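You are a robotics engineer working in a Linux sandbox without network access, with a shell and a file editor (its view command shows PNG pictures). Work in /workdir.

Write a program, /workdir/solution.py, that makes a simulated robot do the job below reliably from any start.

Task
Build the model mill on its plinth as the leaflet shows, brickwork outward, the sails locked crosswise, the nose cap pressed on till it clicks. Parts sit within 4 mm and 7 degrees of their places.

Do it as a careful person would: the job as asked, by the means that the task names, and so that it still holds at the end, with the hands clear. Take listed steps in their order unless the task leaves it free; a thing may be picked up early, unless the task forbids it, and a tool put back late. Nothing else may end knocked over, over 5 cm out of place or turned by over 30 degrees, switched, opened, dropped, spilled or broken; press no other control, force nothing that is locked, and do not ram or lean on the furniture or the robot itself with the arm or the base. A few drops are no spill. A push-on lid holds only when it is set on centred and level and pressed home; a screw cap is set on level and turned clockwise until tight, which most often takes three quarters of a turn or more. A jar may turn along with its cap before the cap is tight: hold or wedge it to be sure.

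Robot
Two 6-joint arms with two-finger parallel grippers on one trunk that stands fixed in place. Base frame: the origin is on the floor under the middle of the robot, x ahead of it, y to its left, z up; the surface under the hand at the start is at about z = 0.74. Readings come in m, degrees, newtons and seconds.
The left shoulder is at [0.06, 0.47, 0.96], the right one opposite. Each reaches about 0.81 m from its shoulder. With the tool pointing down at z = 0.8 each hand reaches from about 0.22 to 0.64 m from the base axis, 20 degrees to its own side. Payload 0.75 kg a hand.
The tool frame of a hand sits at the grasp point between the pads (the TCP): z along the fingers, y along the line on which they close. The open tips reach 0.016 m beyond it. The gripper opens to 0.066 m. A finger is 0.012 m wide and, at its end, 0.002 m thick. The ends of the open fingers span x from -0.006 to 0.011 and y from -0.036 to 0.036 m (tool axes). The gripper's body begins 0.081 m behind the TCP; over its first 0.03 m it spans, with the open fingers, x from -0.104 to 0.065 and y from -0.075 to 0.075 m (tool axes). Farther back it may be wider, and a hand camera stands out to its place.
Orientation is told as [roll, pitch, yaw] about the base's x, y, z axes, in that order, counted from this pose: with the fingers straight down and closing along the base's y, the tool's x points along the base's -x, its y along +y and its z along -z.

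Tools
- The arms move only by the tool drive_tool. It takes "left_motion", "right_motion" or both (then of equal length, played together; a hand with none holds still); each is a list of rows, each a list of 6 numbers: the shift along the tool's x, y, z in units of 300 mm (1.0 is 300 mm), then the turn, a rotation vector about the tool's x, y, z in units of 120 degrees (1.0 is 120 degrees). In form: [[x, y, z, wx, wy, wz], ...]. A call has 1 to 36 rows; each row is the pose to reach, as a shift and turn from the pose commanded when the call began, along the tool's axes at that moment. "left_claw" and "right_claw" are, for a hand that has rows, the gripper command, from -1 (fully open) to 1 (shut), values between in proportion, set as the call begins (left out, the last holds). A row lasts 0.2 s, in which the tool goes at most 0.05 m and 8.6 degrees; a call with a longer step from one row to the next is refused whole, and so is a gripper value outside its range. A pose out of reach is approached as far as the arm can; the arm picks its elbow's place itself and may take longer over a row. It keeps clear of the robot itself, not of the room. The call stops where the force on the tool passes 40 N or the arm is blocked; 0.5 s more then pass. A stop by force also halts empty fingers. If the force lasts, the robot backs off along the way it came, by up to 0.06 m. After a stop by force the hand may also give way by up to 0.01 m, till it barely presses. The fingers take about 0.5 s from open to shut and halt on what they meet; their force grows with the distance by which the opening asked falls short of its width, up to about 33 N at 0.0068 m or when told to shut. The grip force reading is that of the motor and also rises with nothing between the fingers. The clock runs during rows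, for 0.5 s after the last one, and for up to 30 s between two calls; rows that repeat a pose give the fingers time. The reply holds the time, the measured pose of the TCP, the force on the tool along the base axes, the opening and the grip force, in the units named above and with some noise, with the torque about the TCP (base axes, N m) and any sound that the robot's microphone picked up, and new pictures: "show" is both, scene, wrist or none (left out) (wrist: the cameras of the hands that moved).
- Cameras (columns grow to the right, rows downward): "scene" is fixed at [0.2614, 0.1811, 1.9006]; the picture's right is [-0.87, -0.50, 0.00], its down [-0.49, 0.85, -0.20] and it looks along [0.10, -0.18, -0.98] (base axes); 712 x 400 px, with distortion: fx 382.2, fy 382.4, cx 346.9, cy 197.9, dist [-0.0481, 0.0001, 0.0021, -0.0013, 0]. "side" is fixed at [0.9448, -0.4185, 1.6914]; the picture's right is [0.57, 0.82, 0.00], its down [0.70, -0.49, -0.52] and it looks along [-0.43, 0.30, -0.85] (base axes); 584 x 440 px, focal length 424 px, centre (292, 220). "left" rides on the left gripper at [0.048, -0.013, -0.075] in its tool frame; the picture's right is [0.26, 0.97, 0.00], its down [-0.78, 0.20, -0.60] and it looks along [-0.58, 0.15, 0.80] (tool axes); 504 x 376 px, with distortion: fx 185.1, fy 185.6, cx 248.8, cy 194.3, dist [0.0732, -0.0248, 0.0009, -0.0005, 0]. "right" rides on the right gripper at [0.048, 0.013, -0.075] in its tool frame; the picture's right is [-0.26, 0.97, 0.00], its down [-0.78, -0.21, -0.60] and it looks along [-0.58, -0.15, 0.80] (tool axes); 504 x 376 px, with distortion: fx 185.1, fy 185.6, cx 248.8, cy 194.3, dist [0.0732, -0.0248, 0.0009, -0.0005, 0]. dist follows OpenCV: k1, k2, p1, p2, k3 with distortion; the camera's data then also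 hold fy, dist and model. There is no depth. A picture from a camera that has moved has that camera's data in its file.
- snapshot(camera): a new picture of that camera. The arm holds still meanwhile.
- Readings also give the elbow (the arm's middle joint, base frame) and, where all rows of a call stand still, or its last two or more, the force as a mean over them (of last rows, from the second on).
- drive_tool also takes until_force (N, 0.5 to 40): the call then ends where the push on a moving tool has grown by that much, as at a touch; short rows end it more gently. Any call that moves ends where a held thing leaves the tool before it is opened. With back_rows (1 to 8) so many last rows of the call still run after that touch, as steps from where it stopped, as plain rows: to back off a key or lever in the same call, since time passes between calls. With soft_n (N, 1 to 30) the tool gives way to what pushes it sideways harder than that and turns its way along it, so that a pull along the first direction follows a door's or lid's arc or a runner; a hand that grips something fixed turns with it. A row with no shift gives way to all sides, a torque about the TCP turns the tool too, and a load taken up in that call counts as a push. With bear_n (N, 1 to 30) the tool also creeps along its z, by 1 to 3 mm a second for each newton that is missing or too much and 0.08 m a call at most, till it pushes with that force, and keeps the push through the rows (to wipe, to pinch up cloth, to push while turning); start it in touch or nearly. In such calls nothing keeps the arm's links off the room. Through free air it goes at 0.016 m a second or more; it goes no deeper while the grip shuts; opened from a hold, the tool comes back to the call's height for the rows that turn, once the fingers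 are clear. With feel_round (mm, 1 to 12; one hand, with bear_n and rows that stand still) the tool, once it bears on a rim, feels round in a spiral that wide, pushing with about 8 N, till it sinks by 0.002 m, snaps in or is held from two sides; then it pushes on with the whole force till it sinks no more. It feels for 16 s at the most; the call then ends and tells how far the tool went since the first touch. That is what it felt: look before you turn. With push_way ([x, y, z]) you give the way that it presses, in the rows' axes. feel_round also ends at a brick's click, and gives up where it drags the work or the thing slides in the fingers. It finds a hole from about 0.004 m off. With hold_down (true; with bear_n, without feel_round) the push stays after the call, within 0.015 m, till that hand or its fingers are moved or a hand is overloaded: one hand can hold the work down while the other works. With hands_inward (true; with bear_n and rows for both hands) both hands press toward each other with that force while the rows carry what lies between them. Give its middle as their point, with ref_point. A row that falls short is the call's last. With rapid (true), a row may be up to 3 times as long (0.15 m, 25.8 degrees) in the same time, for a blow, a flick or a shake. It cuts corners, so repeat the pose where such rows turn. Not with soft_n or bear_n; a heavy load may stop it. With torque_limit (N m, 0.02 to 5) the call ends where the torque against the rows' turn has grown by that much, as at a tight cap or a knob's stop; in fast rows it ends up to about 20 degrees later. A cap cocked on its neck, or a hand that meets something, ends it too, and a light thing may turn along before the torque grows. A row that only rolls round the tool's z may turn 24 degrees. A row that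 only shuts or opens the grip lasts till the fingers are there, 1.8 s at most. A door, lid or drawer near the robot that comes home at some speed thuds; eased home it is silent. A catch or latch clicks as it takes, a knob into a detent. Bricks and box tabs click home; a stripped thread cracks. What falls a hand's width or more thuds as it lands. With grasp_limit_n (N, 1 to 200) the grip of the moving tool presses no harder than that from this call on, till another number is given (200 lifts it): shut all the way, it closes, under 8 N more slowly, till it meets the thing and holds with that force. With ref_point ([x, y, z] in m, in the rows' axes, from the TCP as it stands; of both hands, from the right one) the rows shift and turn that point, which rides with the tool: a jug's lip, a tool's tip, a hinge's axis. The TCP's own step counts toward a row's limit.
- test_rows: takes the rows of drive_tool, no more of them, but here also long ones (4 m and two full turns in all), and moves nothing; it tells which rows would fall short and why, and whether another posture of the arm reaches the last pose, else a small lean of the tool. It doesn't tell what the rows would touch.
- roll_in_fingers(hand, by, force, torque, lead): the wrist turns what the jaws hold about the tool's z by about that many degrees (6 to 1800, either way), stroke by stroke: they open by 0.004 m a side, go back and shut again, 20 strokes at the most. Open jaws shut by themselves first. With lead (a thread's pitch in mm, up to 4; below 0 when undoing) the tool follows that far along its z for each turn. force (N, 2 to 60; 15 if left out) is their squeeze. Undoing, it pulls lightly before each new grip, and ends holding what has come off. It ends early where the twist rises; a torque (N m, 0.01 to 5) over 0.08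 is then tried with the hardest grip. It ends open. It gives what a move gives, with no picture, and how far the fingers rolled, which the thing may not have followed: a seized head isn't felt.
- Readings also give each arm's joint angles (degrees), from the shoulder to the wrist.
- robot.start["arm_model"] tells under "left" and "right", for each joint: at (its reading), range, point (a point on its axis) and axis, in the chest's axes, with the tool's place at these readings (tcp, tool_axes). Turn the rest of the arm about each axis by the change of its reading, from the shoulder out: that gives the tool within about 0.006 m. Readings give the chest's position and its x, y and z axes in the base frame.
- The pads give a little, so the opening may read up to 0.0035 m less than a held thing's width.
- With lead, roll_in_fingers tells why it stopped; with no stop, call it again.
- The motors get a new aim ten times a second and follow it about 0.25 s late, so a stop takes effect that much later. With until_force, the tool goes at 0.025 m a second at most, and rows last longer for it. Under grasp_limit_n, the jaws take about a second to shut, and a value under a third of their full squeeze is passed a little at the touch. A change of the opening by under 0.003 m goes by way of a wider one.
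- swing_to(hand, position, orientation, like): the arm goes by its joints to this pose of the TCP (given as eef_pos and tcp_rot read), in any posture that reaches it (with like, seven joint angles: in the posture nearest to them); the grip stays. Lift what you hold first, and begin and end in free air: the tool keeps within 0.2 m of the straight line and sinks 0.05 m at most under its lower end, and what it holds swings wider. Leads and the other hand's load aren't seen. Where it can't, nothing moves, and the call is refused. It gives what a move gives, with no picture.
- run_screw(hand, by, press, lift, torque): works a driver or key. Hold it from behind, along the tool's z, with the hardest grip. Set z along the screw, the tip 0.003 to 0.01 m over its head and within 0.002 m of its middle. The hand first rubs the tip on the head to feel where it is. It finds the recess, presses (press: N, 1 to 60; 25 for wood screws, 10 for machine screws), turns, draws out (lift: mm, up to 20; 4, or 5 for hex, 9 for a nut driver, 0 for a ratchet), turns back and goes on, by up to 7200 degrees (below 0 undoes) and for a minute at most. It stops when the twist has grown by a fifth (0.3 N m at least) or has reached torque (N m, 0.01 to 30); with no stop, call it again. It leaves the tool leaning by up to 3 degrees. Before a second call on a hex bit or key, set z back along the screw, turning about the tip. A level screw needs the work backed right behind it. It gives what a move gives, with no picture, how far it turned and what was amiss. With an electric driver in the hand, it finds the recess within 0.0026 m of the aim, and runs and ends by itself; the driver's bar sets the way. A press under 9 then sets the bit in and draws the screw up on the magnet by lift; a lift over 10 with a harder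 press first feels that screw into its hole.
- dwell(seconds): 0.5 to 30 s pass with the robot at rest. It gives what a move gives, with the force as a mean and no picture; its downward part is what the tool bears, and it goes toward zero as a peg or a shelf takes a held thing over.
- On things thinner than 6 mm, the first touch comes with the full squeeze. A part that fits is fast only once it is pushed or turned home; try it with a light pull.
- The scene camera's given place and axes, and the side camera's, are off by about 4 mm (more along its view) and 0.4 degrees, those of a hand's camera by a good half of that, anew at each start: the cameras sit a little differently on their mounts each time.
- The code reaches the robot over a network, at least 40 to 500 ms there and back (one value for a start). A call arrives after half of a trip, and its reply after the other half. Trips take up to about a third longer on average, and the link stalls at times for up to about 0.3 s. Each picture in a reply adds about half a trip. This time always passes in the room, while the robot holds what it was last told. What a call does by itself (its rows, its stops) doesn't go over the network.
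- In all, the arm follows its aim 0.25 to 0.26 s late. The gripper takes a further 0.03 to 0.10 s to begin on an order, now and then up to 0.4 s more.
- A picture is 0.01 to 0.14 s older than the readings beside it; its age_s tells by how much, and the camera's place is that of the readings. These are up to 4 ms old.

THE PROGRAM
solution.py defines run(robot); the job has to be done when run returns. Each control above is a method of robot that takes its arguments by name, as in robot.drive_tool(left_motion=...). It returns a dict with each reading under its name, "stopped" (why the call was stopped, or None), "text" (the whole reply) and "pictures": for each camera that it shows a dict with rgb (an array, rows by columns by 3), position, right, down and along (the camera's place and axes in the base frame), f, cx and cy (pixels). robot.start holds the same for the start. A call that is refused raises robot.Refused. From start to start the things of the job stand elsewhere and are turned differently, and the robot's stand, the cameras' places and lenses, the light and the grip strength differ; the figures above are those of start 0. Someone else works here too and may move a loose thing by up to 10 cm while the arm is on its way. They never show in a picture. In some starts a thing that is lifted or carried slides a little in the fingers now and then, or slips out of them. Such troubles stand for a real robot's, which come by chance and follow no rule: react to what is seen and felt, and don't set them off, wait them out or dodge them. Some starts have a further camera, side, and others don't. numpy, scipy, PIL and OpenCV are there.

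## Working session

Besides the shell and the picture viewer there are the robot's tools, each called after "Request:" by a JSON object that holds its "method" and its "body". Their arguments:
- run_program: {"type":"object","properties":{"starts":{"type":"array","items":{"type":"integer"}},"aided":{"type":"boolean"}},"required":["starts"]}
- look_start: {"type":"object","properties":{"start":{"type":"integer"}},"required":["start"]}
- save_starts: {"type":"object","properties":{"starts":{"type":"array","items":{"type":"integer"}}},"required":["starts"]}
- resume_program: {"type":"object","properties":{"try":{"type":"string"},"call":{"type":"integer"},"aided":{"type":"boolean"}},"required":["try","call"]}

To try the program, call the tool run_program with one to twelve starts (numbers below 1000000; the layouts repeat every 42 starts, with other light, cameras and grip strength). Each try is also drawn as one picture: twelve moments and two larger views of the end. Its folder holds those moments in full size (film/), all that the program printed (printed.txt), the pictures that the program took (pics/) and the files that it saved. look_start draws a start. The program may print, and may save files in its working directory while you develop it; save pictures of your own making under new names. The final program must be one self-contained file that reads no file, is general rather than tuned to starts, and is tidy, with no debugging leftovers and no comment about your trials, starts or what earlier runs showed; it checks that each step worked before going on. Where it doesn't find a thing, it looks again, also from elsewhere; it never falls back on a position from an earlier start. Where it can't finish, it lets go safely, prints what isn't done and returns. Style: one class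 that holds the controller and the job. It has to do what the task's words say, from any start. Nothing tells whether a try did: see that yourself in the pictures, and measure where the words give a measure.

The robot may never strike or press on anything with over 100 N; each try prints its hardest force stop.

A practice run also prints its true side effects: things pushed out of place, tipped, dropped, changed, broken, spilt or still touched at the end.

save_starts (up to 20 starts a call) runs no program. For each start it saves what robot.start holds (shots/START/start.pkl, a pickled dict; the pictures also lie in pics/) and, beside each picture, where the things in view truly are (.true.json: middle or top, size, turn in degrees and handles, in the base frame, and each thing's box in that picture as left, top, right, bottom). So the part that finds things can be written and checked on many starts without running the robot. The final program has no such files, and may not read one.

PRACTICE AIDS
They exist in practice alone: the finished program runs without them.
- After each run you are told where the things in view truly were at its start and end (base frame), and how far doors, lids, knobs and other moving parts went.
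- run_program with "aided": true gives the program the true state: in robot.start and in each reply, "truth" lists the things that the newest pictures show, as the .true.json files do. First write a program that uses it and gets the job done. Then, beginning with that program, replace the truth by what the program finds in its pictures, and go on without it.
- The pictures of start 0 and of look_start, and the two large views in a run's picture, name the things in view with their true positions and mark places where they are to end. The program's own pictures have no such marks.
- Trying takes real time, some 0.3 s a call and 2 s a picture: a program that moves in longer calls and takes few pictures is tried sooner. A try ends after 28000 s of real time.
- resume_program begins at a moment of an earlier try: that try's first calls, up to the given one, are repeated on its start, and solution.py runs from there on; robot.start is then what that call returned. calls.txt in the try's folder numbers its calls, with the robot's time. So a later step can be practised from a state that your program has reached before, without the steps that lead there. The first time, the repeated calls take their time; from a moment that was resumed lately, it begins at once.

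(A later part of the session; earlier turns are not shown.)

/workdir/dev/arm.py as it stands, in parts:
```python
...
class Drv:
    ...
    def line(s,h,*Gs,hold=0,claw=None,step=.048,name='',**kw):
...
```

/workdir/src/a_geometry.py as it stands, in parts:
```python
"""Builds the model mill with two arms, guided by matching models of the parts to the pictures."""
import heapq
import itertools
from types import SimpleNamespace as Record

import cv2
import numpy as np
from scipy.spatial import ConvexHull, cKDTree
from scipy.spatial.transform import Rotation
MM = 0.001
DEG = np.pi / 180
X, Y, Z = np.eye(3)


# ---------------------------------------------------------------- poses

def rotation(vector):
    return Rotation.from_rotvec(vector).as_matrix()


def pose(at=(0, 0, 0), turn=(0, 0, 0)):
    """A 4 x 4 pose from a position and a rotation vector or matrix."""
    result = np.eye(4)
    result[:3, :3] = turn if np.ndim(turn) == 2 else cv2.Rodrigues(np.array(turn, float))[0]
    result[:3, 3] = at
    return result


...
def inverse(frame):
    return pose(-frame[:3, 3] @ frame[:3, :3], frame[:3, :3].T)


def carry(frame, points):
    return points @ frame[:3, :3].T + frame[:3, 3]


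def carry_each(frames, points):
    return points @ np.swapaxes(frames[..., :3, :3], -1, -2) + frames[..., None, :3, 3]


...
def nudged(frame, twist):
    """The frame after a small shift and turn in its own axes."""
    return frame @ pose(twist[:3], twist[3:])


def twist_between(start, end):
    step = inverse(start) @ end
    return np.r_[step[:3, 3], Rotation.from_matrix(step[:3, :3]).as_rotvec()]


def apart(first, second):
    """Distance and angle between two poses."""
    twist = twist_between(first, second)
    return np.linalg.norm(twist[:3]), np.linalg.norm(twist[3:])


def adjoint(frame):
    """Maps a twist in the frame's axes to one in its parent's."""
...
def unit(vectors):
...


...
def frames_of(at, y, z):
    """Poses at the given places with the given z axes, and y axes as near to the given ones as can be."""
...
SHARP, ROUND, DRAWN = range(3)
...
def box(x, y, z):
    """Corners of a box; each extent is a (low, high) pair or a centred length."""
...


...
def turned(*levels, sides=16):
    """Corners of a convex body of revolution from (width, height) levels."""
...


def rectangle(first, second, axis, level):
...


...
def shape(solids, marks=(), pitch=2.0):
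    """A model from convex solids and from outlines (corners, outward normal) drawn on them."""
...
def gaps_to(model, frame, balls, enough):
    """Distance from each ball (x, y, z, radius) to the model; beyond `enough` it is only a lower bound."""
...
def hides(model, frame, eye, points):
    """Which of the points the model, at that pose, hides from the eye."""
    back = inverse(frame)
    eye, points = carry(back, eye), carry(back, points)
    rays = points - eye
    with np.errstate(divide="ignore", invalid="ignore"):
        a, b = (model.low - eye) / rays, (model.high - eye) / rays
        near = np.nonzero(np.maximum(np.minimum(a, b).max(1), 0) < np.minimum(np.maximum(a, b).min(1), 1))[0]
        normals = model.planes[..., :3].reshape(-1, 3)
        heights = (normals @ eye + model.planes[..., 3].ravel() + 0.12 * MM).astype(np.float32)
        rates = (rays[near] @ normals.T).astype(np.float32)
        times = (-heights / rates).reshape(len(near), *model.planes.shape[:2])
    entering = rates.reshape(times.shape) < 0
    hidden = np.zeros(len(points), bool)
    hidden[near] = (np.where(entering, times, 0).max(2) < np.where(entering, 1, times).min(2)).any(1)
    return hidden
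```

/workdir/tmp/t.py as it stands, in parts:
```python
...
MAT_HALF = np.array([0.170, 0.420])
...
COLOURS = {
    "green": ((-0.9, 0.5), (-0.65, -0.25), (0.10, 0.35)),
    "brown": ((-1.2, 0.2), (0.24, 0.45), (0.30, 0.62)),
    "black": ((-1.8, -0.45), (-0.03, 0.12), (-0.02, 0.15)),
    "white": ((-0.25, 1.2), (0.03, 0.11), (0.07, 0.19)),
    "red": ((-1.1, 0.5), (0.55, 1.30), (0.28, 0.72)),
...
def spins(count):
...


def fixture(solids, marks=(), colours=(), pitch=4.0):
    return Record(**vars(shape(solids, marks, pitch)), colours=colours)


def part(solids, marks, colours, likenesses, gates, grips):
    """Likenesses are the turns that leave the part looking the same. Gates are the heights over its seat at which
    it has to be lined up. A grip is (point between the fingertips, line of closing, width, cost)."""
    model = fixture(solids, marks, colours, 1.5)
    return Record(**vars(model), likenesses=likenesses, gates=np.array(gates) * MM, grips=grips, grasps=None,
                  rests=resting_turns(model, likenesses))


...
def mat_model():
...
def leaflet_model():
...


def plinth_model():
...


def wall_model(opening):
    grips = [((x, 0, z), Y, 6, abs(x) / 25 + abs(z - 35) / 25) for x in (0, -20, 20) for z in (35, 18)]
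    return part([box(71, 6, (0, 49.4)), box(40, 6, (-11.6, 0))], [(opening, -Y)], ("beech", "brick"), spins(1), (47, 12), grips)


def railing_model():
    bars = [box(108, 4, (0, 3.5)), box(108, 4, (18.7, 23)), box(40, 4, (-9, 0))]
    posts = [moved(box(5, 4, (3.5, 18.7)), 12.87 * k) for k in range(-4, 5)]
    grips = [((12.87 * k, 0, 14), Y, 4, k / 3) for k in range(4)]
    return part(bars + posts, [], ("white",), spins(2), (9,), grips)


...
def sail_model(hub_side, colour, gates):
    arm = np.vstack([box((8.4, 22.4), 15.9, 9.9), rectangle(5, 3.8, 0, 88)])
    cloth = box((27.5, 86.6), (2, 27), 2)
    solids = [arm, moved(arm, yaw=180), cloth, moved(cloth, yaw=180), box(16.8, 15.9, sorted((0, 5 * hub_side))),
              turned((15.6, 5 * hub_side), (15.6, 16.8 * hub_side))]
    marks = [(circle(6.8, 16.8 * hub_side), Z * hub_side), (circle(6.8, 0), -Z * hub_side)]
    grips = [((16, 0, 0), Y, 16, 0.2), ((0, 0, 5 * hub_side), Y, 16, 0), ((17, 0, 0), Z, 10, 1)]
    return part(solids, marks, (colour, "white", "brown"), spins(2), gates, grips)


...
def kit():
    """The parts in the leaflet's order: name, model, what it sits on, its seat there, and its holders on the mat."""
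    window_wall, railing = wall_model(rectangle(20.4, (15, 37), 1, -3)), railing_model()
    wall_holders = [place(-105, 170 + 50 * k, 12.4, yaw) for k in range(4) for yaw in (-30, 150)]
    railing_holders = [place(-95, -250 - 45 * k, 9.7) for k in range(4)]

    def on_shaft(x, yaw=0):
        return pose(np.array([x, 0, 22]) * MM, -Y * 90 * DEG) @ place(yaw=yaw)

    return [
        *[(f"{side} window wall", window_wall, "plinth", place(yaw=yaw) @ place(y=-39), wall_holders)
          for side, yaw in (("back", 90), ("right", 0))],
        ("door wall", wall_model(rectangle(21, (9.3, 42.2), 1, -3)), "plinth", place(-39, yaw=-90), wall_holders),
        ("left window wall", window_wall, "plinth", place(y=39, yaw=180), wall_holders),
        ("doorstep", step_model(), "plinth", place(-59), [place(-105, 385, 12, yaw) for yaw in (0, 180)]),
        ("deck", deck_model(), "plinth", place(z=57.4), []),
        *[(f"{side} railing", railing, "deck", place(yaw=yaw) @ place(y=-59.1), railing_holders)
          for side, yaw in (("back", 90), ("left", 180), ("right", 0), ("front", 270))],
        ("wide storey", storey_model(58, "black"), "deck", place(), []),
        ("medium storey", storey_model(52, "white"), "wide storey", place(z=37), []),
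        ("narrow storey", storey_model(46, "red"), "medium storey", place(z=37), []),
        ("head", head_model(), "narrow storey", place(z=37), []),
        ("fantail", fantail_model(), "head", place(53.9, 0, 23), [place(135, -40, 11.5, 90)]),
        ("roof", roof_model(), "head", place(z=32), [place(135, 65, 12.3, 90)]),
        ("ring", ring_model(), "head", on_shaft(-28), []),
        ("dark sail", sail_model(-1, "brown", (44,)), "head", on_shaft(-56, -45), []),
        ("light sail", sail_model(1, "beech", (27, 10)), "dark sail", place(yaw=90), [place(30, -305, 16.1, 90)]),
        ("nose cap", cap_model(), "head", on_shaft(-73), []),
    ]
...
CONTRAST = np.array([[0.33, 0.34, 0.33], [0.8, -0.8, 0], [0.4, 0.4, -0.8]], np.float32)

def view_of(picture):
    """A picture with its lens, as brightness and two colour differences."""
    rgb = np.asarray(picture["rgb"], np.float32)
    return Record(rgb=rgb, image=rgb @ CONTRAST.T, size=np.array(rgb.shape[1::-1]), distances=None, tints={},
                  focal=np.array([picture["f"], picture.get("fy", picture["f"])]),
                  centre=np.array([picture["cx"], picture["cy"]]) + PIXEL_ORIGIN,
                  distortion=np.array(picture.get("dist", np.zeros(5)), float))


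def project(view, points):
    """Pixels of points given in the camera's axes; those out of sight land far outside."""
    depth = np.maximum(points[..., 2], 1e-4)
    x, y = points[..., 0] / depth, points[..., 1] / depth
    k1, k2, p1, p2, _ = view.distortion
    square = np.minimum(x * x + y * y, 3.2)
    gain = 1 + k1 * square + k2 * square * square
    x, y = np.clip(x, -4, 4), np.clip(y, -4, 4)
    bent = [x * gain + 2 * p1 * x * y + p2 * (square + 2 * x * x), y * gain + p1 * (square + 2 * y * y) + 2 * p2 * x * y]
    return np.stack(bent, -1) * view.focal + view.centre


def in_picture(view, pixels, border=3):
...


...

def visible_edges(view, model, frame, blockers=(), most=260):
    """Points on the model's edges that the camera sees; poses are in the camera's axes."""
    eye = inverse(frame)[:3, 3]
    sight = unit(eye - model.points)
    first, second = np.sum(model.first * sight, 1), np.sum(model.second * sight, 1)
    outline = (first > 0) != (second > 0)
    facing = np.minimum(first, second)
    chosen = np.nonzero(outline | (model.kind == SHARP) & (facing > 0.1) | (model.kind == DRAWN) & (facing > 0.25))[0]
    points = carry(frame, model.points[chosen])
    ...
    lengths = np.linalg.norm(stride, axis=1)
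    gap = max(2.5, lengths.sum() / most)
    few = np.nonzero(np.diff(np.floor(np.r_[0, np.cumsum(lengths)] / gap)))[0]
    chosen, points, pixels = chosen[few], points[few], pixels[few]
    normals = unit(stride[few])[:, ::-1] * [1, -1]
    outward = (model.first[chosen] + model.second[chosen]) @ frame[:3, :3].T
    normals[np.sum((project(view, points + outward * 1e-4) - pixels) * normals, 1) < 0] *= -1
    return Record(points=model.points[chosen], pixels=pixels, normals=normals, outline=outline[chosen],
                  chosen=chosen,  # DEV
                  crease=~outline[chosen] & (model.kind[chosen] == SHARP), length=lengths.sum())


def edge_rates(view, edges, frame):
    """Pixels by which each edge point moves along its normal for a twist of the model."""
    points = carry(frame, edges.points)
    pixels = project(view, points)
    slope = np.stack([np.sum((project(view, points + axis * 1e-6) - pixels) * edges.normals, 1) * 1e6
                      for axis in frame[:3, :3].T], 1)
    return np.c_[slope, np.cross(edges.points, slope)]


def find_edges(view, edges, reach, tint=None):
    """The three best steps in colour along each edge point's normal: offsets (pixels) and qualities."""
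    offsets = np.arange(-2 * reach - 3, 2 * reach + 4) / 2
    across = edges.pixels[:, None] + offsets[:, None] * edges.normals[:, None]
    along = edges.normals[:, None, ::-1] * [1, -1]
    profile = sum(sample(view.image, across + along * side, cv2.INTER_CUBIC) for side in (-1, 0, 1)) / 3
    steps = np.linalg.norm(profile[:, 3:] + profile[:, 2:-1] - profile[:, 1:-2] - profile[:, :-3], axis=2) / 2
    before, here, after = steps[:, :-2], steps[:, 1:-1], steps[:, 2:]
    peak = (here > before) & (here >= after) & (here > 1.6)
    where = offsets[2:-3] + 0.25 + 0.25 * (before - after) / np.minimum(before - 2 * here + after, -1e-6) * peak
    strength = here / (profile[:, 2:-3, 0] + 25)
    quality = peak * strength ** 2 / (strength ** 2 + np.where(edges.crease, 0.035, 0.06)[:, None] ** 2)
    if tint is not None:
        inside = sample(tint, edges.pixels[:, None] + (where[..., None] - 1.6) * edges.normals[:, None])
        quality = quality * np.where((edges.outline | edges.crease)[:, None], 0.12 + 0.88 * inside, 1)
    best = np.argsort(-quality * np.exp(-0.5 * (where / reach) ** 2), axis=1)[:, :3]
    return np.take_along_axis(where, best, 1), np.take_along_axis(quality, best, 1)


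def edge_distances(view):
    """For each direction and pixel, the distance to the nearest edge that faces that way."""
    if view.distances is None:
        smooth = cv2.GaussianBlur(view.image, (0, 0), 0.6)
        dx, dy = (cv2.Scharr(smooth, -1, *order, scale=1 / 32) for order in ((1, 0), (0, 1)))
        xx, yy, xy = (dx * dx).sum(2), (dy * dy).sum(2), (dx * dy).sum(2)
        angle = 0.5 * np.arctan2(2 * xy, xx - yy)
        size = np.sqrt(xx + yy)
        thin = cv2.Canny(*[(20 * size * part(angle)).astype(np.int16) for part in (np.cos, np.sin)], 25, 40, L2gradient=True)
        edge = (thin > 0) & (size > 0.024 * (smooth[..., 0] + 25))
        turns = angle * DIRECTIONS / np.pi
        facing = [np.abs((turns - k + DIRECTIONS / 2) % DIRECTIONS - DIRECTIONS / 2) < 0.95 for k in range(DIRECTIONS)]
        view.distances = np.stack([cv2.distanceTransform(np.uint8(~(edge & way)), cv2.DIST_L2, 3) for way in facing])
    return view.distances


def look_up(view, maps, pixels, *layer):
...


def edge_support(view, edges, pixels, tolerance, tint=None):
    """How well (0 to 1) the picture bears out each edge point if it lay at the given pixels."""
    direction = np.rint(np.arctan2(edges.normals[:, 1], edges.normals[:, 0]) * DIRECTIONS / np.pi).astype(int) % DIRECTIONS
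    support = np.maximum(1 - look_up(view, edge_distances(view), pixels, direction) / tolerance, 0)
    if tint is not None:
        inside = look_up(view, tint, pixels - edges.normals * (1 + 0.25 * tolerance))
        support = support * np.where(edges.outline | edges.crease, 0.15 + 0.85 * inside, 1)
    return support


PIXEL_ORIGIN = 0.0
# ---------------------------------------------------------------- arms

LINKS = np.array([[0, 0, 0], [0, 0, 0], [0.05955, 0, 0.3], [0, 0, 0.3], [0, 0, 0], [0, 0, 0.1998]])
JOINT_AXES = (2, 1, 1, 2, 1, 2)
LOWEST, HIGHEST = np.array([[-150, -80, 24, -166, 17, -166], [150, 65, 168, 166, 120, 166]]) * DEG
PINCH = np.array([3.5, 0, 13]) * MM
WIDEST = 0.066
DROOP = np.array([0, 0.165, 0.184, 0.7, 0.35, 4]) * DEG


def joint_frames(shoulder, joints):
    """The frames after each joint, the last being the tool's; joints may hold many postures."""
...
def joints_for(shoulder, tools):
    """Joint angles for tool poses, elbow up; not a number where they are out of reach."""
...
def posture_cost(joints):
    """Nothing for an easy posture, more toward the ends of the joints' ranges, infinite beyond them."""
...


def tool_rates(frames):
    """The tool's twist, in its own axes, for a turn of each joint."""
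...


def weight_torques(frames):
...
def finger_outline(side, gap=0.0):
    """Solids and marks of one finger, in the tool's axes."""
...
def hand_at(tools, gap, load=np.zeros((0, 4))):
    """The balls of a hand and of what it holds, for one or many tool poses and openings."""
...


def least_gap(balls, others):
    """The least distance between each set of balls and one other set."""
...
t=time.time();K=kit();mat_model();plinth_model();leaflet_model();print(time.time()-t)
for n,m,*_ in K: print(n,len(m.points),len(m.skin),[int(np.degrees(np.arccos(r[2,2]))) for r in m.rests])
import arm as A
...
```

```bash
cd /workdir && sed -i 's/np.arccos(r\[2,2\])/np.arccos(np.clip(r[2,2],-1,1))/' tmp/t.py && OMP_NUM_THREADS=1 python3 tmp/t.py; python3 - <<'E'
s=open('/workdir/src/c_pictures.py').read()
s=s.replace(" + PIXEL_ORIGIN","").replace("\n\nPIXEL_ORIGIN = 0.0\n","")
s=s.replace("                  chosen=chosen,  # DEV\n","")
old=s[s.index("def view_of"):s.index("def project")]
s=s.replace(old,'''def camera_pose(picture):
    return frames_of(np.array(picture["position"], float), np.array(picture["down"]), np.array(picture["along"], float))


def view_of(picture, mat_colour):
    """A picture with its lens, as brightness and two colour differences."""
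    rgb = np.asarray(picture["rgb"], np.uint8)
    return Record(rgb=rgb, image=rgb @ CONTRAST.T, size=np.array(rgb.shape[1::-1]), distances=None, tints={},
                  mat_colour=mat_colour, focal=np.array([picture["f"], picture.get("fy", picture["f"])]),
                  centre=np.array([picture["cx"], picture["cy"]]), distortion=picture.get("dist", [0] * 5))


''')
old=s[s.index("def visible_edges"):s.index("def edge_rates")]
s=s.replace(old,'''def tint_of(view, colours):
    """How well (0 to 1) each pixel matches one of the named colours."""
    for name in set(colours) - set(view.tints):
        logs = np.log((np.arange(256)[:, None] + 8) / (view.mat_colour + 8)).astype(np.float32)
        tones = cv2.transform(cv2.LUT(view.rgb, logs[None]), TONES / SOFTNESS[:, None])
        low, high = np.array(COLOURS[name], np.float32).T / SOFTNESS
        view.tints[name] = np.uint8(255 * np.exp(np.square(tones - np.clip(tones, low, high)) @ np.full(3, -0.5, np.float32)))
    return np.maximum.reduce([view.tints[name] for name in colours]) if colours else None


def in_sight(view, points, blockers):
    """Which points, in the camera's axes, are in the picture and behind neither a thing nor an arm."""
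    seen = in_picture(view, project(view, points)) & (points[:, 2] > 0.01)
    blockers = [*view.fingers, *blockers]
    balls = np.vstack([*(np.r_[carry(at, other.centre), other.radius] for other, at in blockers), view.arms])
    along = unit(points) @ balls[:, :3].T
    nearest = np.clip(along, 0, np.linalg.norm(points, axis=1, keepdims=True))
    crossed = np.sum(balls[:, :3] ** 2, 1) + nearest * (nearest - 2 * along) < balls[:, 3] ** 2
    seen &= ~crossed[:, len(blockers):].any(1)
    for (other, at), near in zip(blockers, crossed.T):
        doubt = seen & near
        if doubt.any():
            seen[doubt] = ~hides(other, at, np.zeros(3), points[doubt])
    return seen


def visible_edges(view, model, frame, blockers=(), most=200):
    """Points on the model's edges that the camera sees; poses are in the camera's axes."""
    sight = unit(inverse(frame)[:3, 3] - model.points)
    first, second = np.sum(model.first * sight, 1), np.sum(model.second * sight, 1)
    outline = (first > 0) != (second > 0)
    facing = np.minimum(first, second)
    chosen = np.nonzero(outline | (model.kind == SHARP) & (facing > 0.1) | (model.kind == DRAWN) & (facing > 0.25))[0]
    points = carry(frame, model.points[chosen])
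    pixels = project(view, points)
    stride = project(view, points + model.along[chosen] @ frame[:3, :3].T * model.step[chosen, None]) - pixels
    lengths = np.linalg.norm(stride, axis=1) * in_picture(view, pixels)
    gap = max(2.0, lengths.sum() / most)
    few = np.nonzero(np.diff(np.floor(np.r_[0, np.cumsum(lengths)] / gap)))[0]
    few = few[in_sight(view, points[few], [(model, frame), *blockers])]
    chosen, points, pixels = chosen[few], points[few], pixels[few]
    normals = unit(stride[few])[:, ::-1] * [1, -1]
    outward = (model.first[chosen] + model.second[chosen]) @ frame[:3, :3].T
    normals[np.sum((project(view, points + outward * 1e-4) - pixels) * normals, 1) < 0] *= -1
    crease = ~outline[chosen] & (model.kind[chosen] == SHARP)
    return Record(points=model.points[chosen], pixels=pixels, normals=normals, outline=outline[chosen], crease=crease,
                  weight=np.where(crease, 0.4, 1), length=np.maximum(lengths[few], gap).sum())


''')
s=s.replace("0.12 + 0.88 * inside","0.12 + 0.88 * inside / 255").replace("0.15 + 0.85 * inside","0.15 + 0.85 * inside / 255")
s=s.replace('''np.float32)


def camera_pose''','''np.float32)
TONES = np.array([[1 / 3, 1 / 3, 1 / 3], [1, -1, 0], [0.5, 0.5, -1]], np.float32)
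SOFTNESS = np.array([0.2, 0.07, 0.07], np.float32)


def camera_pose''')
s=s.replace('''        view.distances = np.stack([cv2.distanceTransform(np.uint8(~(edge & way)), cv2.DIST_L2, 3) for way in facing])''',
'''        distances = [cv2.distanceTransform(np.uint8(~(edge & way)), cv2.DIST_L2, 3) for way in facing]
        view.distances = np.uint8(np.minimum(distances, 60) * 4)''')
s=s.replace("the distance to the nearest edge that faces that way","the distance in quarter pixels to the nearest edge that faces that way")
s=s.replace("pixels, direction) / tolerance, 0)","pixels, direction) / (4.0 * tolerance), 0)")
s+='''

def rough_move(model, sights, edges, covariance, blur, random):
    """Samples moves of the model, ever closer to those that the pictures bear out."""
    best = np.zeros(6)
    for count, tolerance in zip((500, 200, 150, 150, 150), np.geomspace(np.clip(blur, 3, 9), 2.5, 5)):
        twists = random.multivariate_normal(best, covariance, count, check_valid="ignore")
        twists[0] = best
        moves = np.concatenate([rotation(twists[:, 3:]), twists[:, :3, None]], 2)
        scores = 0
        for (view, frame, _), seen in zip(sights, edges):
            pixels = project(view, carry(frame, carry_each(moves, seen.points)).astype(np.float32))
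            scores = scores + edge_support(view, seen, pixels, tolerance, tint_of(view, model.colours)) @ seen.weight
        leaders = twists[np.argsort(-scores)[:20]]
        best, covariance = leaders[0], np.cov(leaders.T)
    return nudged(np.eye(4), best)


def align(model, sights, covariance, random):
    """Lays a model on its pictures. A sight is (view, the pose expected in the camera's axes, what may hide it).
    Gives the model's move, what the pictures tell about it, and the share of its edges that they bear out."""
    def edges_after(move, most):
        return [visible_edges(view, model, frame @ move, blockers, most) for view, frame, blockers in sights]

    fit = Record(move=np.eye(4), information=np.zeros((6, 6)), score=0.0, length=0.0)
    edges = edges_after(fit.move, 220)
    if sum(len(seen.points) for seen in edges) < 10:
        return fit
    rates = np.vstack([edge_rates(view, seen, frame) for (view, frame, _), seen in zip(sights, edges)])
    blur = np.sqrt(np.mean(np.sum(rates @ covariance * rates, 1)))
    widths = (1.6, 1.0, 0.7, 0.7)
    if blur > 1.5:
        fit.move = rough_move(model, sights, edges_after(fit.move, 130), covariance * 1.5, blur, random)
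        widths = (3.0, 2.2, 2.0) + widths
    prior = np.linalg.inv(covariance)
    for width in widths:
        if blur > 1.5 and width in (3.0, 1.6):
            edges = edges_after(fit.move, 220)
        information, pull, borne, total = np.zeros((6, 6)), np.zeros(6), 0.0, 1e-9
        for (view, frame, _), seen in zip(sights, edges):
            if len(seen.points):
                seen.pixels = project(view, carry(frame @ fit.move, seen.points))
                offsets, quality = find_edges(view, seen, int(2 * width + 2), tint_of(view, model.colours))
                shares = quality * np.exp(-0.5 * (offsets / width) ** 2)
                borne, total = borne + shares.max(1) ** 0.7 @ seen.weight, total + seen.weight.sum()
                shares *= (seen.weight * min(1, 30 / len(shares)) / (shares.sum(1) + 0.15) / 0.6 ** 2)[:, None]
                rates = edge_rates(view, seen, frame @ fit.move)
                information += rates.T * shares.sum(1) @ rates
                pull += rates.T @ np.sum(shares * offsets, 1)
        step = np.linalg.solve(prior + information, pull - prior @ twist_between(np.eye(4), fit.move))
        fit = Record(move=nudged(fit.move, step), information=information, score=borne / total,
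                     length=sum(seen.length for seen in edges))
    return fit


def paint_match(model, sights):
    """How well (0 to 1) the model's painted patches show their colours."""
    matches = []
    for points, normal, colours in model.patches:
        found = []
        for view, frame, blockers in sights:
            spots = carry(frame, points * MM)
            seen = in_sight(view, spots, blockers) & (unit(spots) @ frame[:3, :3] @ normal < -0.25)
            found += list(look_up(view, tint_of(view, colours), project(view, spots[seen])) / 255)
        matches += [min(np.mean(found) / 0.6, 1)] if len(found) > 3 else []
    return min(matches, default=1.0)
'''
open('/workdir/src/c_pictures.py','w').write(s)
s=open('/workdir/src/b_models.py').read()
s=s.replace('''def fixture(solids, marks=(), colours=(), pitch=4.0):
    return Record(**vars(shape(solids, marks, pitch)), colours=colours)


def part(solids, marks, colours, likenesses, gates, grips):''','''def fixture(solids, marks=(), colours=(), pitch=4.0, patches=()):
    return Record(**vars(shape(solids, marks, pitch)), colours=colours, patches=patches)


def part(solids, marks, colours, likenesses, gates, grips, patches=()):''').replace("model = fixture(solids, marks, colours, 1.5)\n","model = fixture(solids, marks, colours, 1.5, patches)\n")
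old=s[s.index("def wall_model"):s.index("def railing_model")]
s=s.replace(old,'''def wall_model(width, heights, colours):
    grips = [((x, 0, z), Y, 6, abs(x) / 25 + abs(z - 35) / 25) for x in (0, -20, 20) for z in (35, 18)]
    patches = [(rectangle(52, (16, 42), 1, -3), -Y, ("brick",)), (rectangle(52, (16, 42), 1, 3), Y, ("beech",)),
               (rectangle(9, (21, 32), 1, -3), -Y, colours)]
    return part([box(71, 6, (0, 49.4)), box(40, 6, (-11.6, 0))], [(rectangle(width, heights, 1, -3), -Y)],
                ("beech", "brick"), spins(1), (47, 12), grips, patches)


''')
s=s.replace("wall_model(rectangle(20.4, (15, 37), 1, -3))",'wall_model(20.4, (15, 37), ("black", "white"))').replace("wall_model(rectangle(21, (9.3, 42.2), 1, -3))",'wall_model(21, (9.3, 42.2), ("blue",))')
s=s.replace('''    return part(solids, marks, (colour, "white", "brown"), spins(2), gates, grips)''','''    bar, canvas = np.outer([-40, -28, -16, 16, 28, 40], X), np.outer([-70, -60, -45, 45, 60, 70], X + Y / 4)
    patches = [(points, side, paint) for points, paint in ((bar, (colour,)), (canvas, ("white", "beech"))) for side in (Z, -Z)]
    return part(solids, marks, (colour, "white", "beech", "brown"), spins(2), gates, grips, patches)''')
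open('/workdir/src/b_models.py','w').write(s)
E
cat > src/e_estimate.py <<'E'
# ---------------------------------------------------------------- the controller and the job

SURE, DOUBTFUL = 0.5, 0.3  # shares of a thing's edges that a picture has to bear out


class Trouble(Exception):
    """A step did not work."""


class MillBuilder:
    """Keeps one joint estimate of the arms, cameras and parts, and builds the mill step by step."""

    def __init__(self, robot):
        self.robot = robot
        self.random = np.random.default_rng(0)
        self.unknowns, self.covariance = [], np.zeros((0, 0))
        self.fingers = [fixture(*finger_outline(side)) for side in (1, -1)]
        self.cameras = [self.new_camera(name, camera_pose(picture), spread(8, 0.5))
                        for name, picture in robot.start["pictures"].items() if name not in ("left", "right")]
        self.arms = [self.new_arm("left", 1), self.new_arm("right", -1)]
        self.steps = [Record(name=name, model=model, base=base, seat=seat, holders=holders)
                      for name, model, base, seat, holders in kit()]
        self.mat, self.plinth = self.new_thing("mat", mat_model()), self.new_thing("plinth", plinth_model())
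        self.leaflet = self.new_thing("leaflet", leaflet_model())
        self.parts = [self.new_thing(step.name, step.model, step.holders) for step in self.steps]
        self.built = {"plinth": self.plinth}
        self.room = []
        self.note(robot.start)

    # ------------------------------------------------------------ the estimate

    def unknown(self, value, deviations, **more):
        """Adds six numbers to the estimate: a vector, or the twist of a pose."""
        count = len(self.covariance)
        self.covariance = np.pad(self.covariance, (0, 6))
        self.covariance[count:, count:] = np.diag(np.square(deviations))
        self.unknowns.append(Item(value=value, rows=slice(count, count + 6), **more))
        return self.unknowns[-1]

    def new_camera(self, name, frame, deviations, holder=None):
        return self.unknown(frame, deviations, name=name, holder=holder, mat_colour=np.array([84.0, 90.0, 92.0]))

    def new_thing(self, name, model, holders=()):
        return self.unknown(np.eye(4), spread(0, 0), name=name, model=model, holders=holders, holder=None, known=False, doubts=0)

    def new_arm(self, name, side):
        shoulder = np.array([0.06, 0.47 * side, 0.96])
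        arm = Item(name=name, side=side, shoulder=shoulder, joints=np.zeros(6), bias=np.zeros(6), load=None, lost_aim=True,
                   commanded=self.read_pose(name, self.robot.start), home=np.array([-25 * side, -35, 130, 0, 75, 0]) * DEG,
                   base=self.unknown(pose(shoulder), spread(np.array([10, 10, 6]), 0.6)),
                   offsets=self.unknown(np.zeros(6), np.array([0.7, 0.6, 0.8, 2, 1.5, 3.5]) * DEG),
                   flex=self.unknown(np.zeros(6), np.array([0, 0.1, 0.15, 0.5, 0.5, 0]) * DEG),
                   play=self.unknown(np.zeros(6), PLAY))
        arm.lens = inverse(arm.commanded) @ camera_pose(self.robot.start["pictures"][name])
        arm.camera = self.new_camera(name, arm.lens, spread(np.array([1.4, 1.4, 2.8]), 0.3), arm)
        return arm

    @staticmethod
    def read_pose(name, reply):
        turn = Rotation.from_euler("xyz", reply[f"{name}_tcp_rot"], degrees=True).as_matrix()
        return pose(reply[f"{name}_eef_pos"], turn @ POINTING_DOWN)

    def note(self, reply):
        for arm in self.arms:
            arm.gap = reply[f"{arm.name}_finger_gap"]
            self.note_pose(arm, self.read_pose(arm.name, reply))

    def note_pose(self, arm, reading):
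        """Takes a new reading; the play in the joints changes the more, the farther they have turned."""
        joints = joints_for(arm.shoulder, reading)
        keep = 0.98 * np.exp(-np.abs(joints - arm.joints).max() / (10 * DEG))
        arm.reading, arm.joints, arm.torques = reading, joints, weight_torques(joint_frames(arm.shoulder, joints))
        arm.play.value = arm.play.value * keep
        self.covariance[arm.play.rows] *= keep
        self.covariance[:, arm.play.rows] *= keep
        self.loosen(arm.play, PLAY * np.sqrt(1 - keep ** 2))
        self.loosen(arm.offsets, np.full(6, 0.01 * DEG) * (1 - keep))
        self.update_tool(arm)

    def update_tool(self, arm):
        arm.error = arm.offsets.value + arm.flex.value * arm.torques
        frames = joint_frames(0, arm.joints + arm.error)
        arm.tool = nudged(arm.base.value @ frames[-1], arm.play.value)
        arm.rates = np.zeros((6, len(self.covariance)))
        arm.rates[:, arm.offsets.rows] = tool_rates(frames)
        arm.rates[:, arm.flex.rows] = tool_rates(frames) * arm.torques
        arm.rates[:, arm.base.rows] = adjoint(inverse(frames[-1]))
        arm.rates[:, arm.play.rows] = np.eye(6)

    @staticmethod
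    def where(item):
        return item.holder.tool @ item.value if item.holder else item.value

    def middle(self, thing):
        return carry(self.where(thing), thing.model.centre)

    def rates(self, item):
        """The item's twist in the room for a change of each estimated number."""
        rates = adjoint(inverse(item.value)) @ item.holder.rates if item.holder else np.zeros((6, len(self.covariance)))
        rates[:, item.rows] += np.eye(6)
        return rates

    def loosen(self, item, deviations, about=np.eye(4)):
        """Admits that the item may have shifted along, and turned about, the axes of a frame given in its own."""
        factor = adjoint(about) * deviations
        self.covariance[item.rows, item.rows] += factor @ factor.T

    def redefine(self, thing, value, rates):
        thing.value = value
        self.covariance[thing.rows] = rates @ self.covariance
        self.covariance[:, thing.rows] = self.covariance @ rates.T

    def put(self, thing, frame, deviations):
        """Starts the estimate of a thing afresh."""
        thing.holder, thing.known, thing.doubts = None, True, 0
        self.redefine(thing, frame, 0 * self.rates(thing))
        self.loosen(thing, deviations)

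    def hand_to(self, thing, arm):
        """From now on the thing goes with that hand, or with none."""
        frame, rates = self.where(thing), self.rates(thing)
        if arm:
            frame = inverse(arm.tool) @ frame
            rates -= adjoint(inverse(frame)) @ arm.rates
            arm.load = thing
        if thing.holder:
            thing.holder.load = None
        thing.holder = arm
        self.redefine(thing, frame, rates)

    def things(self):
        return [thing for thing in (self.plinth, self.mat, self.leaflet, *self.parts) if thing.known]

    def other(self, arm):
        return self.arms[arm is self.arms[0]]

    # ------------------------------------------------------------ looking

    def snapshot(self, camera):
        picture = self.robot.snapshot(camera=camera.name)["pictures"][camera.name]
        if camera.holder:
            self.note_pose(camera.holder, camera_pose(picture) @ inverse(camera.holder.lens))
        view = view_of(picture, camera.mat_colour)
        view.camera, view.pose, view.scores = camera, self.where(camera), {}
        back = inverse(view.pose)
        view.fingers = [(finger, back @ arm.tool @ pose(Y * side * arm.gap / 2))
                        for arm in self.arms for finger, side in zip(self.fingers, (1, -1))]
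        balls = np.vstack([self.arm_balls(arm, arm.joints, arm.gap) for arm in self.arms if arm is not camera.holder])
        view.arms = np.c_[carry(back, balls[:, :3]), balls[:, 3] - 4 * MM][balls[:, 3] > 30 * MM]
        if self.mat.known:
            spots = carry(back @ self.mat.value, np.c_[self.random.uniform(-MAT_HALF, MAT_HALF, (300, 2)), np.zeros(300)])
            spots = spots[in_sight(view, spots, self.sight(view, self.mat.value, self.mat)[2])]
            if len(spots) > 40:
                view.mat_colour = camera.mat_colour = np.median(look_up(view, view.rgb, project(view, spots)), 0)
        return view

    def sight(self, view, frame, thing):
        back = inverse(view.pose)
        return view, back @ frame, [(other.model, back @ self.where(other)) for other in self.things() if other is not thing]

    def track(self, view, thing, slack=None, needed=SURE):
        """Corrects the estimate by what the picture shows of one thing, if it bears the thing out."""
        sight = self.sight(view, self.where(thing), thing)
        rates = self.rates(thing) - adjoint(inverse(sight[1])) @ self.rates(view.camera)
        extra = adjoint(pose(thing.model.centre)) * (spread(0.05, 0.05) if slack is None else slack)
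        expected = rates @ self.covariance @ rates.T + extra @ extra.T
        fit = align(thing.model, [sight], expected, self.random)
        if fit.score > needed:
            if thing is not self.mat:
                self.covariance[thing.rows, thing.rows] += extra @ extra.T
            gain = self.covariance @ rates.T @ np.linalg.inv(expected)
            change = gain @ twist_between(np.eye(4), fit.move)
            self.covariance -= gain @ (expected - np.linalg.inv(np.linalg.inv(expected) + fit.information)) @ gain.T
            self.covariance = (self.covariance + self.covariance.T) / 2
            for item in self.unknowns:
                item.value = nudged(item.value, change[item.rows]) if item.value.ndim == 2 else item.value + change[item.rows]
            for arm in self.arms:
                self.update_tool(arm)
            view.pose = self.where(view.camera)
        return fit

    def look(self, camera, *focus, most=6):
        """Takes a picture and tracks the things in focus, and the largest of the others."""
        view = self.snapshot(camera)

        def prominence(thing):
            corners = carry(inverse(view.pose) @ self.where(thing), thing.model.skin)
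            return thing.model.radius * view.focal[0] * np.mean(in_picture(view, project(view, corners)) / np.linalg.norm(corners, axis=1))

        sizes = {thing: prominence(thing) for thing in self.things() if thing not in (self.leaflet, *focus) and not thing.holder}
        others = sorted((thing for thing in sizes if sizes[thing] > 3), key=lambda thing: -sizes[thing])[:most]
        for thing in others + list(focus):
            fit = self.track(view, thing)
            for slack in (spread(2, 5), spread(6, 15)) if thing in focus else ():
                if fit.score < SURE + 0.08 and fit.length > 50:
                    fit = max(fit, self.track(view, thing, slack, max(SURE, fit.score + 0.1)), key=lambda fit: fit.score)
            if fit.score > SURE:
                thing.doubts = 0
            elif fit.score < DOUBTFUL and fit.length > 50:
                thing.doubts += 1
            if fit.length > 30:
                view.scores[thing] = fit.score
        return view

    def calibrate_camera(self, arm):
        """Finds how the camera sits on the hand from the open fingers in its picture."""
        (solids, marks), (more_solids, more_marks) = (finger_outline(side, arm.gap) for side in (1, -1))
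        view = self.snapshot(arm.camera)
        view.fingers = []
        rows, change = arm.camera.rows, adjoint(arm.camera.value)
        fit = align(fixture(solids + more_solids, marks + more_marks, pitch=0.7), [(view, inverse(arm.camera.value), [])],
                    change @ self.covariance[rows, rows] @ change.T, self.random)
        if fit.score > DOUBTFUL:
            arm.camera.value = inverse(fit.move) @ arm.camera.value
            self.covariance[rows, rows] = np.linalg.inv(np.linalg.inv(self.covariance[rows, rows]) + change.T @ fit.information @ change / 4)
        return fit.score > DOUBTFUL
E
cat > src/f_motion.py <<'E'
    # ------------------------------------------------------------ moving

    @staticmethod
    def postures(arm, tools):
        """The joint readings at which the tool truly has these poses."""
        return joints_for(0, inverse(arm.base.value) @ tools @ nudged(np.eye(4), -arm.play.value)) - arm.error

    @staticmethod
    def arm_balls(arm, joints, gap, load=np.zeros((0, 4))):
        frames = [arm.base.value @ frame for frame in joint_frames(0, joints + arm.error)]
        joined = np.stack([frames[k][..., :3, 3] for k in (0, 2, 3)], -2)
        centres = LIMBS[:, :3] @ joined
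        limbs = np.concatenate([centres, np.broadcast_to(LIMBS[:, 3:], centres.shape[:-1] + (1,))], -1)
        return np.concatenate([hand_at(frames[-1], gap, load), limbs], -2)

    @staticmethod
    def load_balls(arm):
        skin = carry(arm.load.value, arm.load.model.skin) if arm.load else np.zeros((0, 3))
        return np.c_[skin, np.full(len(skin), 2 * MM)]

    def clearance(self, balls, ignoring=(), enough=15 * MM):
        """For each set of balls, the room left to the things and the furniture."""
        flat = balls.reshape(-1, 4)
        gaps = np.full(len(flat), enough)
        low, high = (flat[:, :3] - flat[:, 3:]).min(0), (flat[:, :3] + flat[:, 3:]).max(0)
        for model, frame in self.room + [(thing.model, self.where(thing)) for thing in self.things() if thing not in ignoring]:
            centre = carry(frame, model.centre)
            if np.linalg.norm(centre - np.clip(centre, low, high)) < model.radius + enough:
                gaps = np.minimum(gaps, gaps_to(model, frame, flat, enough))
        return gaps.reshape(balls.shape[:-1]).min(-1)

    def arm_clearance(self, arm, postures, enough=15 * MM):
        """The room that the arm has in these postures, with what it holds and with the other arm where it is."""
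        other = self.other(arm)
        balls = self.arm_balls(arm, postures, arm.gap, self.load_balls(arm))
        return np.minimum(self.clearance(balls, [arm.load], enough), least_gap(balls, self.arm_balls(other, other.joints, other.gap)))

    def send(self, arm, aims, **options):
        """Plays commanded poses as rows; gives the last reply."""
        poses = [arm.commanded]
        for aim in aims:
            start, (distance, angle) = poses[-1], apart(poses[-1], aim)
            count = int(max(distance / 0.048, angle / (8.3 * DEG))) + 1
            poses += [nudged(start, twist_between(start, aim) * (k + 1) / count) for k in range(count)]
        poses = poses[1:]
        while poses:
            rows = [twist_between(arm.commanded, aim) / spread(300, 120) for aim in poses[:36]]
            rows = list(itertools.takewhile(lambda row: np.abs(row).max() < 1, rows))
            reply = self.robot.drive_tool(**{f"{arm.name}_motion": np.array(rows).tolist()}, **options)
            arm.commanded, poses = poses[len(rows) - 1], poses[len(rows):]
            self.note(reply)
            if reply["stopped"]:
                arm.commanded, arm.lost_aim = arm.reading, True
            self.check_hold(arm)
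            if reply["stopped"]:
                raise Trouble(f"the {arm.name} arm was stopped: {reply['stopped']}")
        return reply

    def check_hold(self, arm):
        thing = arm.load
        if thing and arm.gap < EMPTY_GAP:
            self.hand_to(thing, None)
            thing.known = False
            raise Trouble(f"the {thing.name} left the {arm.name} hand")

    @staticmethod
    def aim_for(arm, posture, way=0, force=np.zeros(3)):
        """The pose to command for a posture: it makes up for the droop, leads each joint by its friction
        the way it is to turn, and adds what presses the tool with the given force."""
        frames = joint_frames(arm.shoulder, posture)
        torques = weight_torques(frames)
        friction = np.array([0.25, 0.22 + 0.077 * abs(torques[1]), 0.48, 0.15, 0.15, 0.3]) * DEG
        pressing = GIVE * (force @ frames[-1][:3, :3] @ tool_rates(frames)[:3])
        return joint_frames(arm.shoulder, posture - DROOP * torques + friction * way + pressing + arm.bias)[-1]

    def follow(self, arm, postures, **options):
        """Goes through the postures and comes to rest in the last."""
        if not np.isfinite(postures).all():
            raise Trouble(f"the {arm.name} arm does not reach that far")
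        ways = np.clip(np.diff(postures, axis=0, prepend=[arm.joints]) / (0.04 * DEG), -1, 1)
        aims = [self.aim_for(arm, posture, way) for posture, way in zip(postures, ways)]
        return self.send(arm, aims + [aims[-1], self.aim_for(arm, postures[-1])], **options)

    def glide(self, arm, goal, step=15 * MM, **options):
        """Moves the tool in a straight line."""
        (distance, angle), twist = apart(arm.tool, goal), twist_between(arm.tool, goal)
        count = int(max(distance / step, angle / (5 * DEG))) + 1
        return self.follow(arm, self.postures(arm, np.array([nudged(arm.tool, twist * (k + 1) / count) for k in range(count)])), **options)

    def settle(self, arm, goal, within=0.8 * MM, tries=4):
        """Brings the tool to a pose through free air, learning by how much each joint misses its aim."""
        for _ in range(tries):
            distance, angle = apart(arm.tool @ pose(PINCH), goal @ pose(PINCH))
            if distance < within and angle < within / 0.06:
                break
            self.glide(arm, goal)
            arm.bias = np.clip(arm.bias + 0.3 * (self.postures(arm, goal) - arm.joints), -1.5 * DEG, 1.5 * DEG)

    def regain_aim(self, arm):
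        """Rows count from the commanded pose, which a stop leaves unsure; a swing to the spot sets it anew."""
        aim = self.aim_for(arm, arm.joints)
        turn = Rotation.from_matrix(aim[:3, :3] @ POINTING_DOWN).as_euler("xyz", degrees=True)
        try:
            self.note(self.robot.swing_to(hand=arm.name, position=aim[:3, 3].tolist(), orientation=turn.tolist()))
            arm.commanded, arm.lost_aim = aim, False
        except self.robot.Refused:
            arm.lost_aim = True

    def set_gap(self, arm, gap):
        self.send(arm, [arm.commanded], **{f"{arm.name}_claw": float(np.clip(1 - 2 * gap / WIDEST, -1, 1))})

    @staticmethod
    def path_through(corners, step, turn):
        """Postures along straight lines between postures, so close that the tool shifts and turns by no more than given."""
        path = []
        for start, end in zip(corners, corners[1:]):
            tools = joint_frames(0, np.linspace(start, end, 5))[-1]
            count = int(4 * np.max([np.divide(apart(a, b), (step, turn)) for a, b in zip(tools, tools[1:])])) + 1
            path += list(np.linspace(start, end, max(count, int(np.abs(end - start).max() / (2 * turn)) + 1) + 1)[1:])
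        return np.array(path)

    def is_free(self, arm, corners):
        """Whether a path keeps clear of everything; near its ends it may be as close as the ends are."""
        path = np.vstack([corners[0], self.path_through(corners, 8 * MM, 4 * DEG)])
        gaps = self.arm_clearance(arm, path)
        places = joint_frames(0, path)[-1][:, :3, 3]
        ramps = [gaps[end] + 0.15 * np.linalg.norm(places - places[end], axis=1) for end in (0, -1)]
        return (gaps > np.minimum(np.minimum(*ramps), 14 * MM) - 2 * MM).all()

    def route(self, arm, goal):
        """Corners of a free path to a posture, or None."""
        start, raised = arm.joints, -np.eye(6)[1] * DEG
        ways = [[]] + [[start + raised * a, goal + raised * b] for a, b in ((4, 4), (12, 4), (4, 12), (12, 12), (25, 8), (8, 25), (25, 25))]
        ways += [[start + raised * a, np.r_[arm.home[:3], (start + goal)[3:] / 2], goal + raised * a] for a in (0, 8, 20)]
        for scale in np.linspace(4, 30, 60) * DEG:
            ways.append([end + self.random.normal(0, scale, 6) * [0.5, 0.5, 1, 0.5, 1, 0.5] + raised / DEG * scale for end in (start, goal)])
        for way in ways:
            corners = [start, *(np.clip(via, LOWEST, HIGHEST) for via in way), goal]
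            if self.is_free(arm, corners):
                return corners
        return None

    def travel(self, arm, goal):
        corners = self.route(arm, goal)
        if corners is None:
            raise Trouble(f"the {arm.name} arm has no free way")
        path = np.vstack([arm.joints, self.path_through(corners, 28 * MM if arm.load else 38 * MM, 7 * DEG)])
        self.follow(arm, np.vstack([path[:2].mean(0), path[1:-1], 0.3 * path[-2] + 0.7 * goal, goal]))
        arm.bias = arm.bias * 0.6
        if arm.load:
            self.loosen(arm.load, spread(np.array([0.6, 0.1, 0.6]), np.array([0.4, 1.5, 0.4])), inverse(arm.load.value) @ pose(PINCH))
        if arm.lost_aim and self.arm_clearance(arm, arm.joints) > 10 * MM:
            self.regain_aim(arm)

    def go_home(self, arm):
        if np.abs(arm.joints - arm.home)[:3].max() > 5 * DEG:
            self.travel(arm, np.r_[arm.home[:5], np.clip(arm.joints[5], -1.5, 1.5)])

    def face(self, arm, point, distances, dislike, clear_of=None):
        """Points the hand's camera at a point; `dislike` prices the directions from there to the camera."""
        slopes, bearings, rolls, distances = (grid.ravel()[:, None] for grid in np.meshgrid(
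            np.arange(5, 90, 16) * DEG, np.arange(0, 360, 20) * DEG, np.arange(0, 360, 45) * DEG, distances))
        level = np.cos(bearings) * X + np.sin(bearings) * Y
        back, across = np.cos(slopes) * level + np.sin(slopes) * Z, np.cross(Z, level)
        tools = frames_of(point + back * distances, across * np.cos(rolls) + np.cross(back, across) * np.sin(rolls), -back) @ pose(-12 * MM * X)
        postures, eyes = self.postures(arm, tools), (tools @ arm.camera.value)[:, :3, 3]
        costs = posture_cost(postures) + np.abs(postures - arm.joints) @ EFFORT + dislike(unit(eyes - point)) + 15 * distances[:, 0]
        order = np.argsort(costs)[:np.isfinite(costs).sum()]
        for batch in np.array_split(order, len(order) // 60 + 1)[:12] if len(order) else ():
            fine = self.arm_clearance(arm, postures[batch]) > 12 * MM
            if clear_of is not None:
                fine &= least_gap(self.arm_balls(arm, postures[batch], arm.gap), clear_of) > 20 * MM
            for k in batch[fine][:8]:
                near = [point + unit(eyes[k] - point) * 25 * MM]
                hidden = any(hides(thing.model, thing.value, eyes[k], np.array(near))[0] for thing in self.things() if not thing.holder)
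                if not hidden and self.route(arm, postures[k]):
                    self.travel(arm, postures[k])
                    return True
        return False
E
python3 - <<'E'
s=open('/workdir/src/d_arm.py').read()
s=s.replace('''WIDEST = 0.066
DROOP = np.array([0, 0.165, 0.184, 0.7, 0.35, 4]) * DEG
''','''POINTING_DOWN = np.diag([-1.0, 1.0, -1.0])
WIDEST, EMPTY_GAP = 66 * MM, 0.7 * MM
DROOP = np.array([0, 0.165, 0.184, 0.7, 0.35, 4]) * DEG  # for each N m of the arm's own weight
GIVE = np.array([1.0, 0.2, 0.25, 0.7, 1.0, 4]) * DEG  # for each N m of a push
PLAY = spread(0.35, 0.08)
EFFORT = np.array([0.3, 0.3, 0.2, 0.25, 0.25, 0.25])
# Balls along the arm: shares of the shoulder's, elbow's and wrist's places, and radius.
LIMBS = np.array([[0, k / 5, 1 - k / 5, 0.05] for k in (1, 2, 3, 4)] + [[0, 1, 0, 0.07], [0.3, 0.7, 0, 0.06]])
''')
open('/workdir/src/d_arm.py','w').write(s)
s=open('/workdir/src/a_geometry.py').read()
s=s.replace("from scipy.spatial import ConvexHull, cKDTree","from scipy.spatial import ConvexHull")
s=s.replace("from types import SimpleNamespace as Record\n","")
s=s.replace('''X, Y, Z = np.eye(3)
''','''X, Y, Z = np.eye(3)


class Record:
    """A bundle of named values."""

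    def __init__(self, **values):
        vars(self).update(values)
''')
open('/workdir/src/a_geometry.py','w').write(s)
s=open('/workdir/src/e_estimate.py').read().replace("Item(","Record(");open('/workdir/src/e_estimate.py','w').write(s)
E
```

```text
0.21027851104736328
back window wall 434 59 [89, 89, 180, 89, 36, 89, 36, 0]
right window wall 434 59 [89, 89, 180, 89, 36, 89, 36, 0]
door wall 448 59 [89, 89, 180, 89, 36, 89, 36, 0]
left window wall 434 59 [89, 89, 180, 89, 36, 89, 36, 0]
doorstep 291 118 [89, 180, 61, 89, 149, 89, 89, 53, 53, 0, 61]
deck 1344 115 [89, 180, 0]
back railing 880 38 [89, 180, 89, 0]
left railing 880 38 [89, 180, 89, 0]
right railing 880 38 [89, 180, 89, 0]
front railing 880 38 [89, 180, 89, 0]
wide storey 700 187 [120, 94, 94, 0, 129, 180]
medium storey 676 227 [0, 94, 94, 123, 180]
narrow storey 652 211 [94, 94, 180, 0]
head 1170 51 [89, 0, 180, 89, 89]
fantail 220 55 [69, 89, 0, 89, 134, 180]
roof 492 225 [36, 89, 32, 0, 124, 155]
ring 208 26 [89, 0]
dark sail 1070 20 [50, 27, 89, 90, 180, 0]
light sail 1070 20 [129, 152, 90, 89, 0, 180]
nose cap 368 34 [90, 0, 149, 180]
0.0 [ 0.3  0.2  1.5  0.4  0.8 -0.5] [ 0.      5.9781  3.9162 -0.2203  0.4554  0.0069] [ 0.      5.9788  3.9169 -0.2207  0.456   0.0069] (3, 82, 4)
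```

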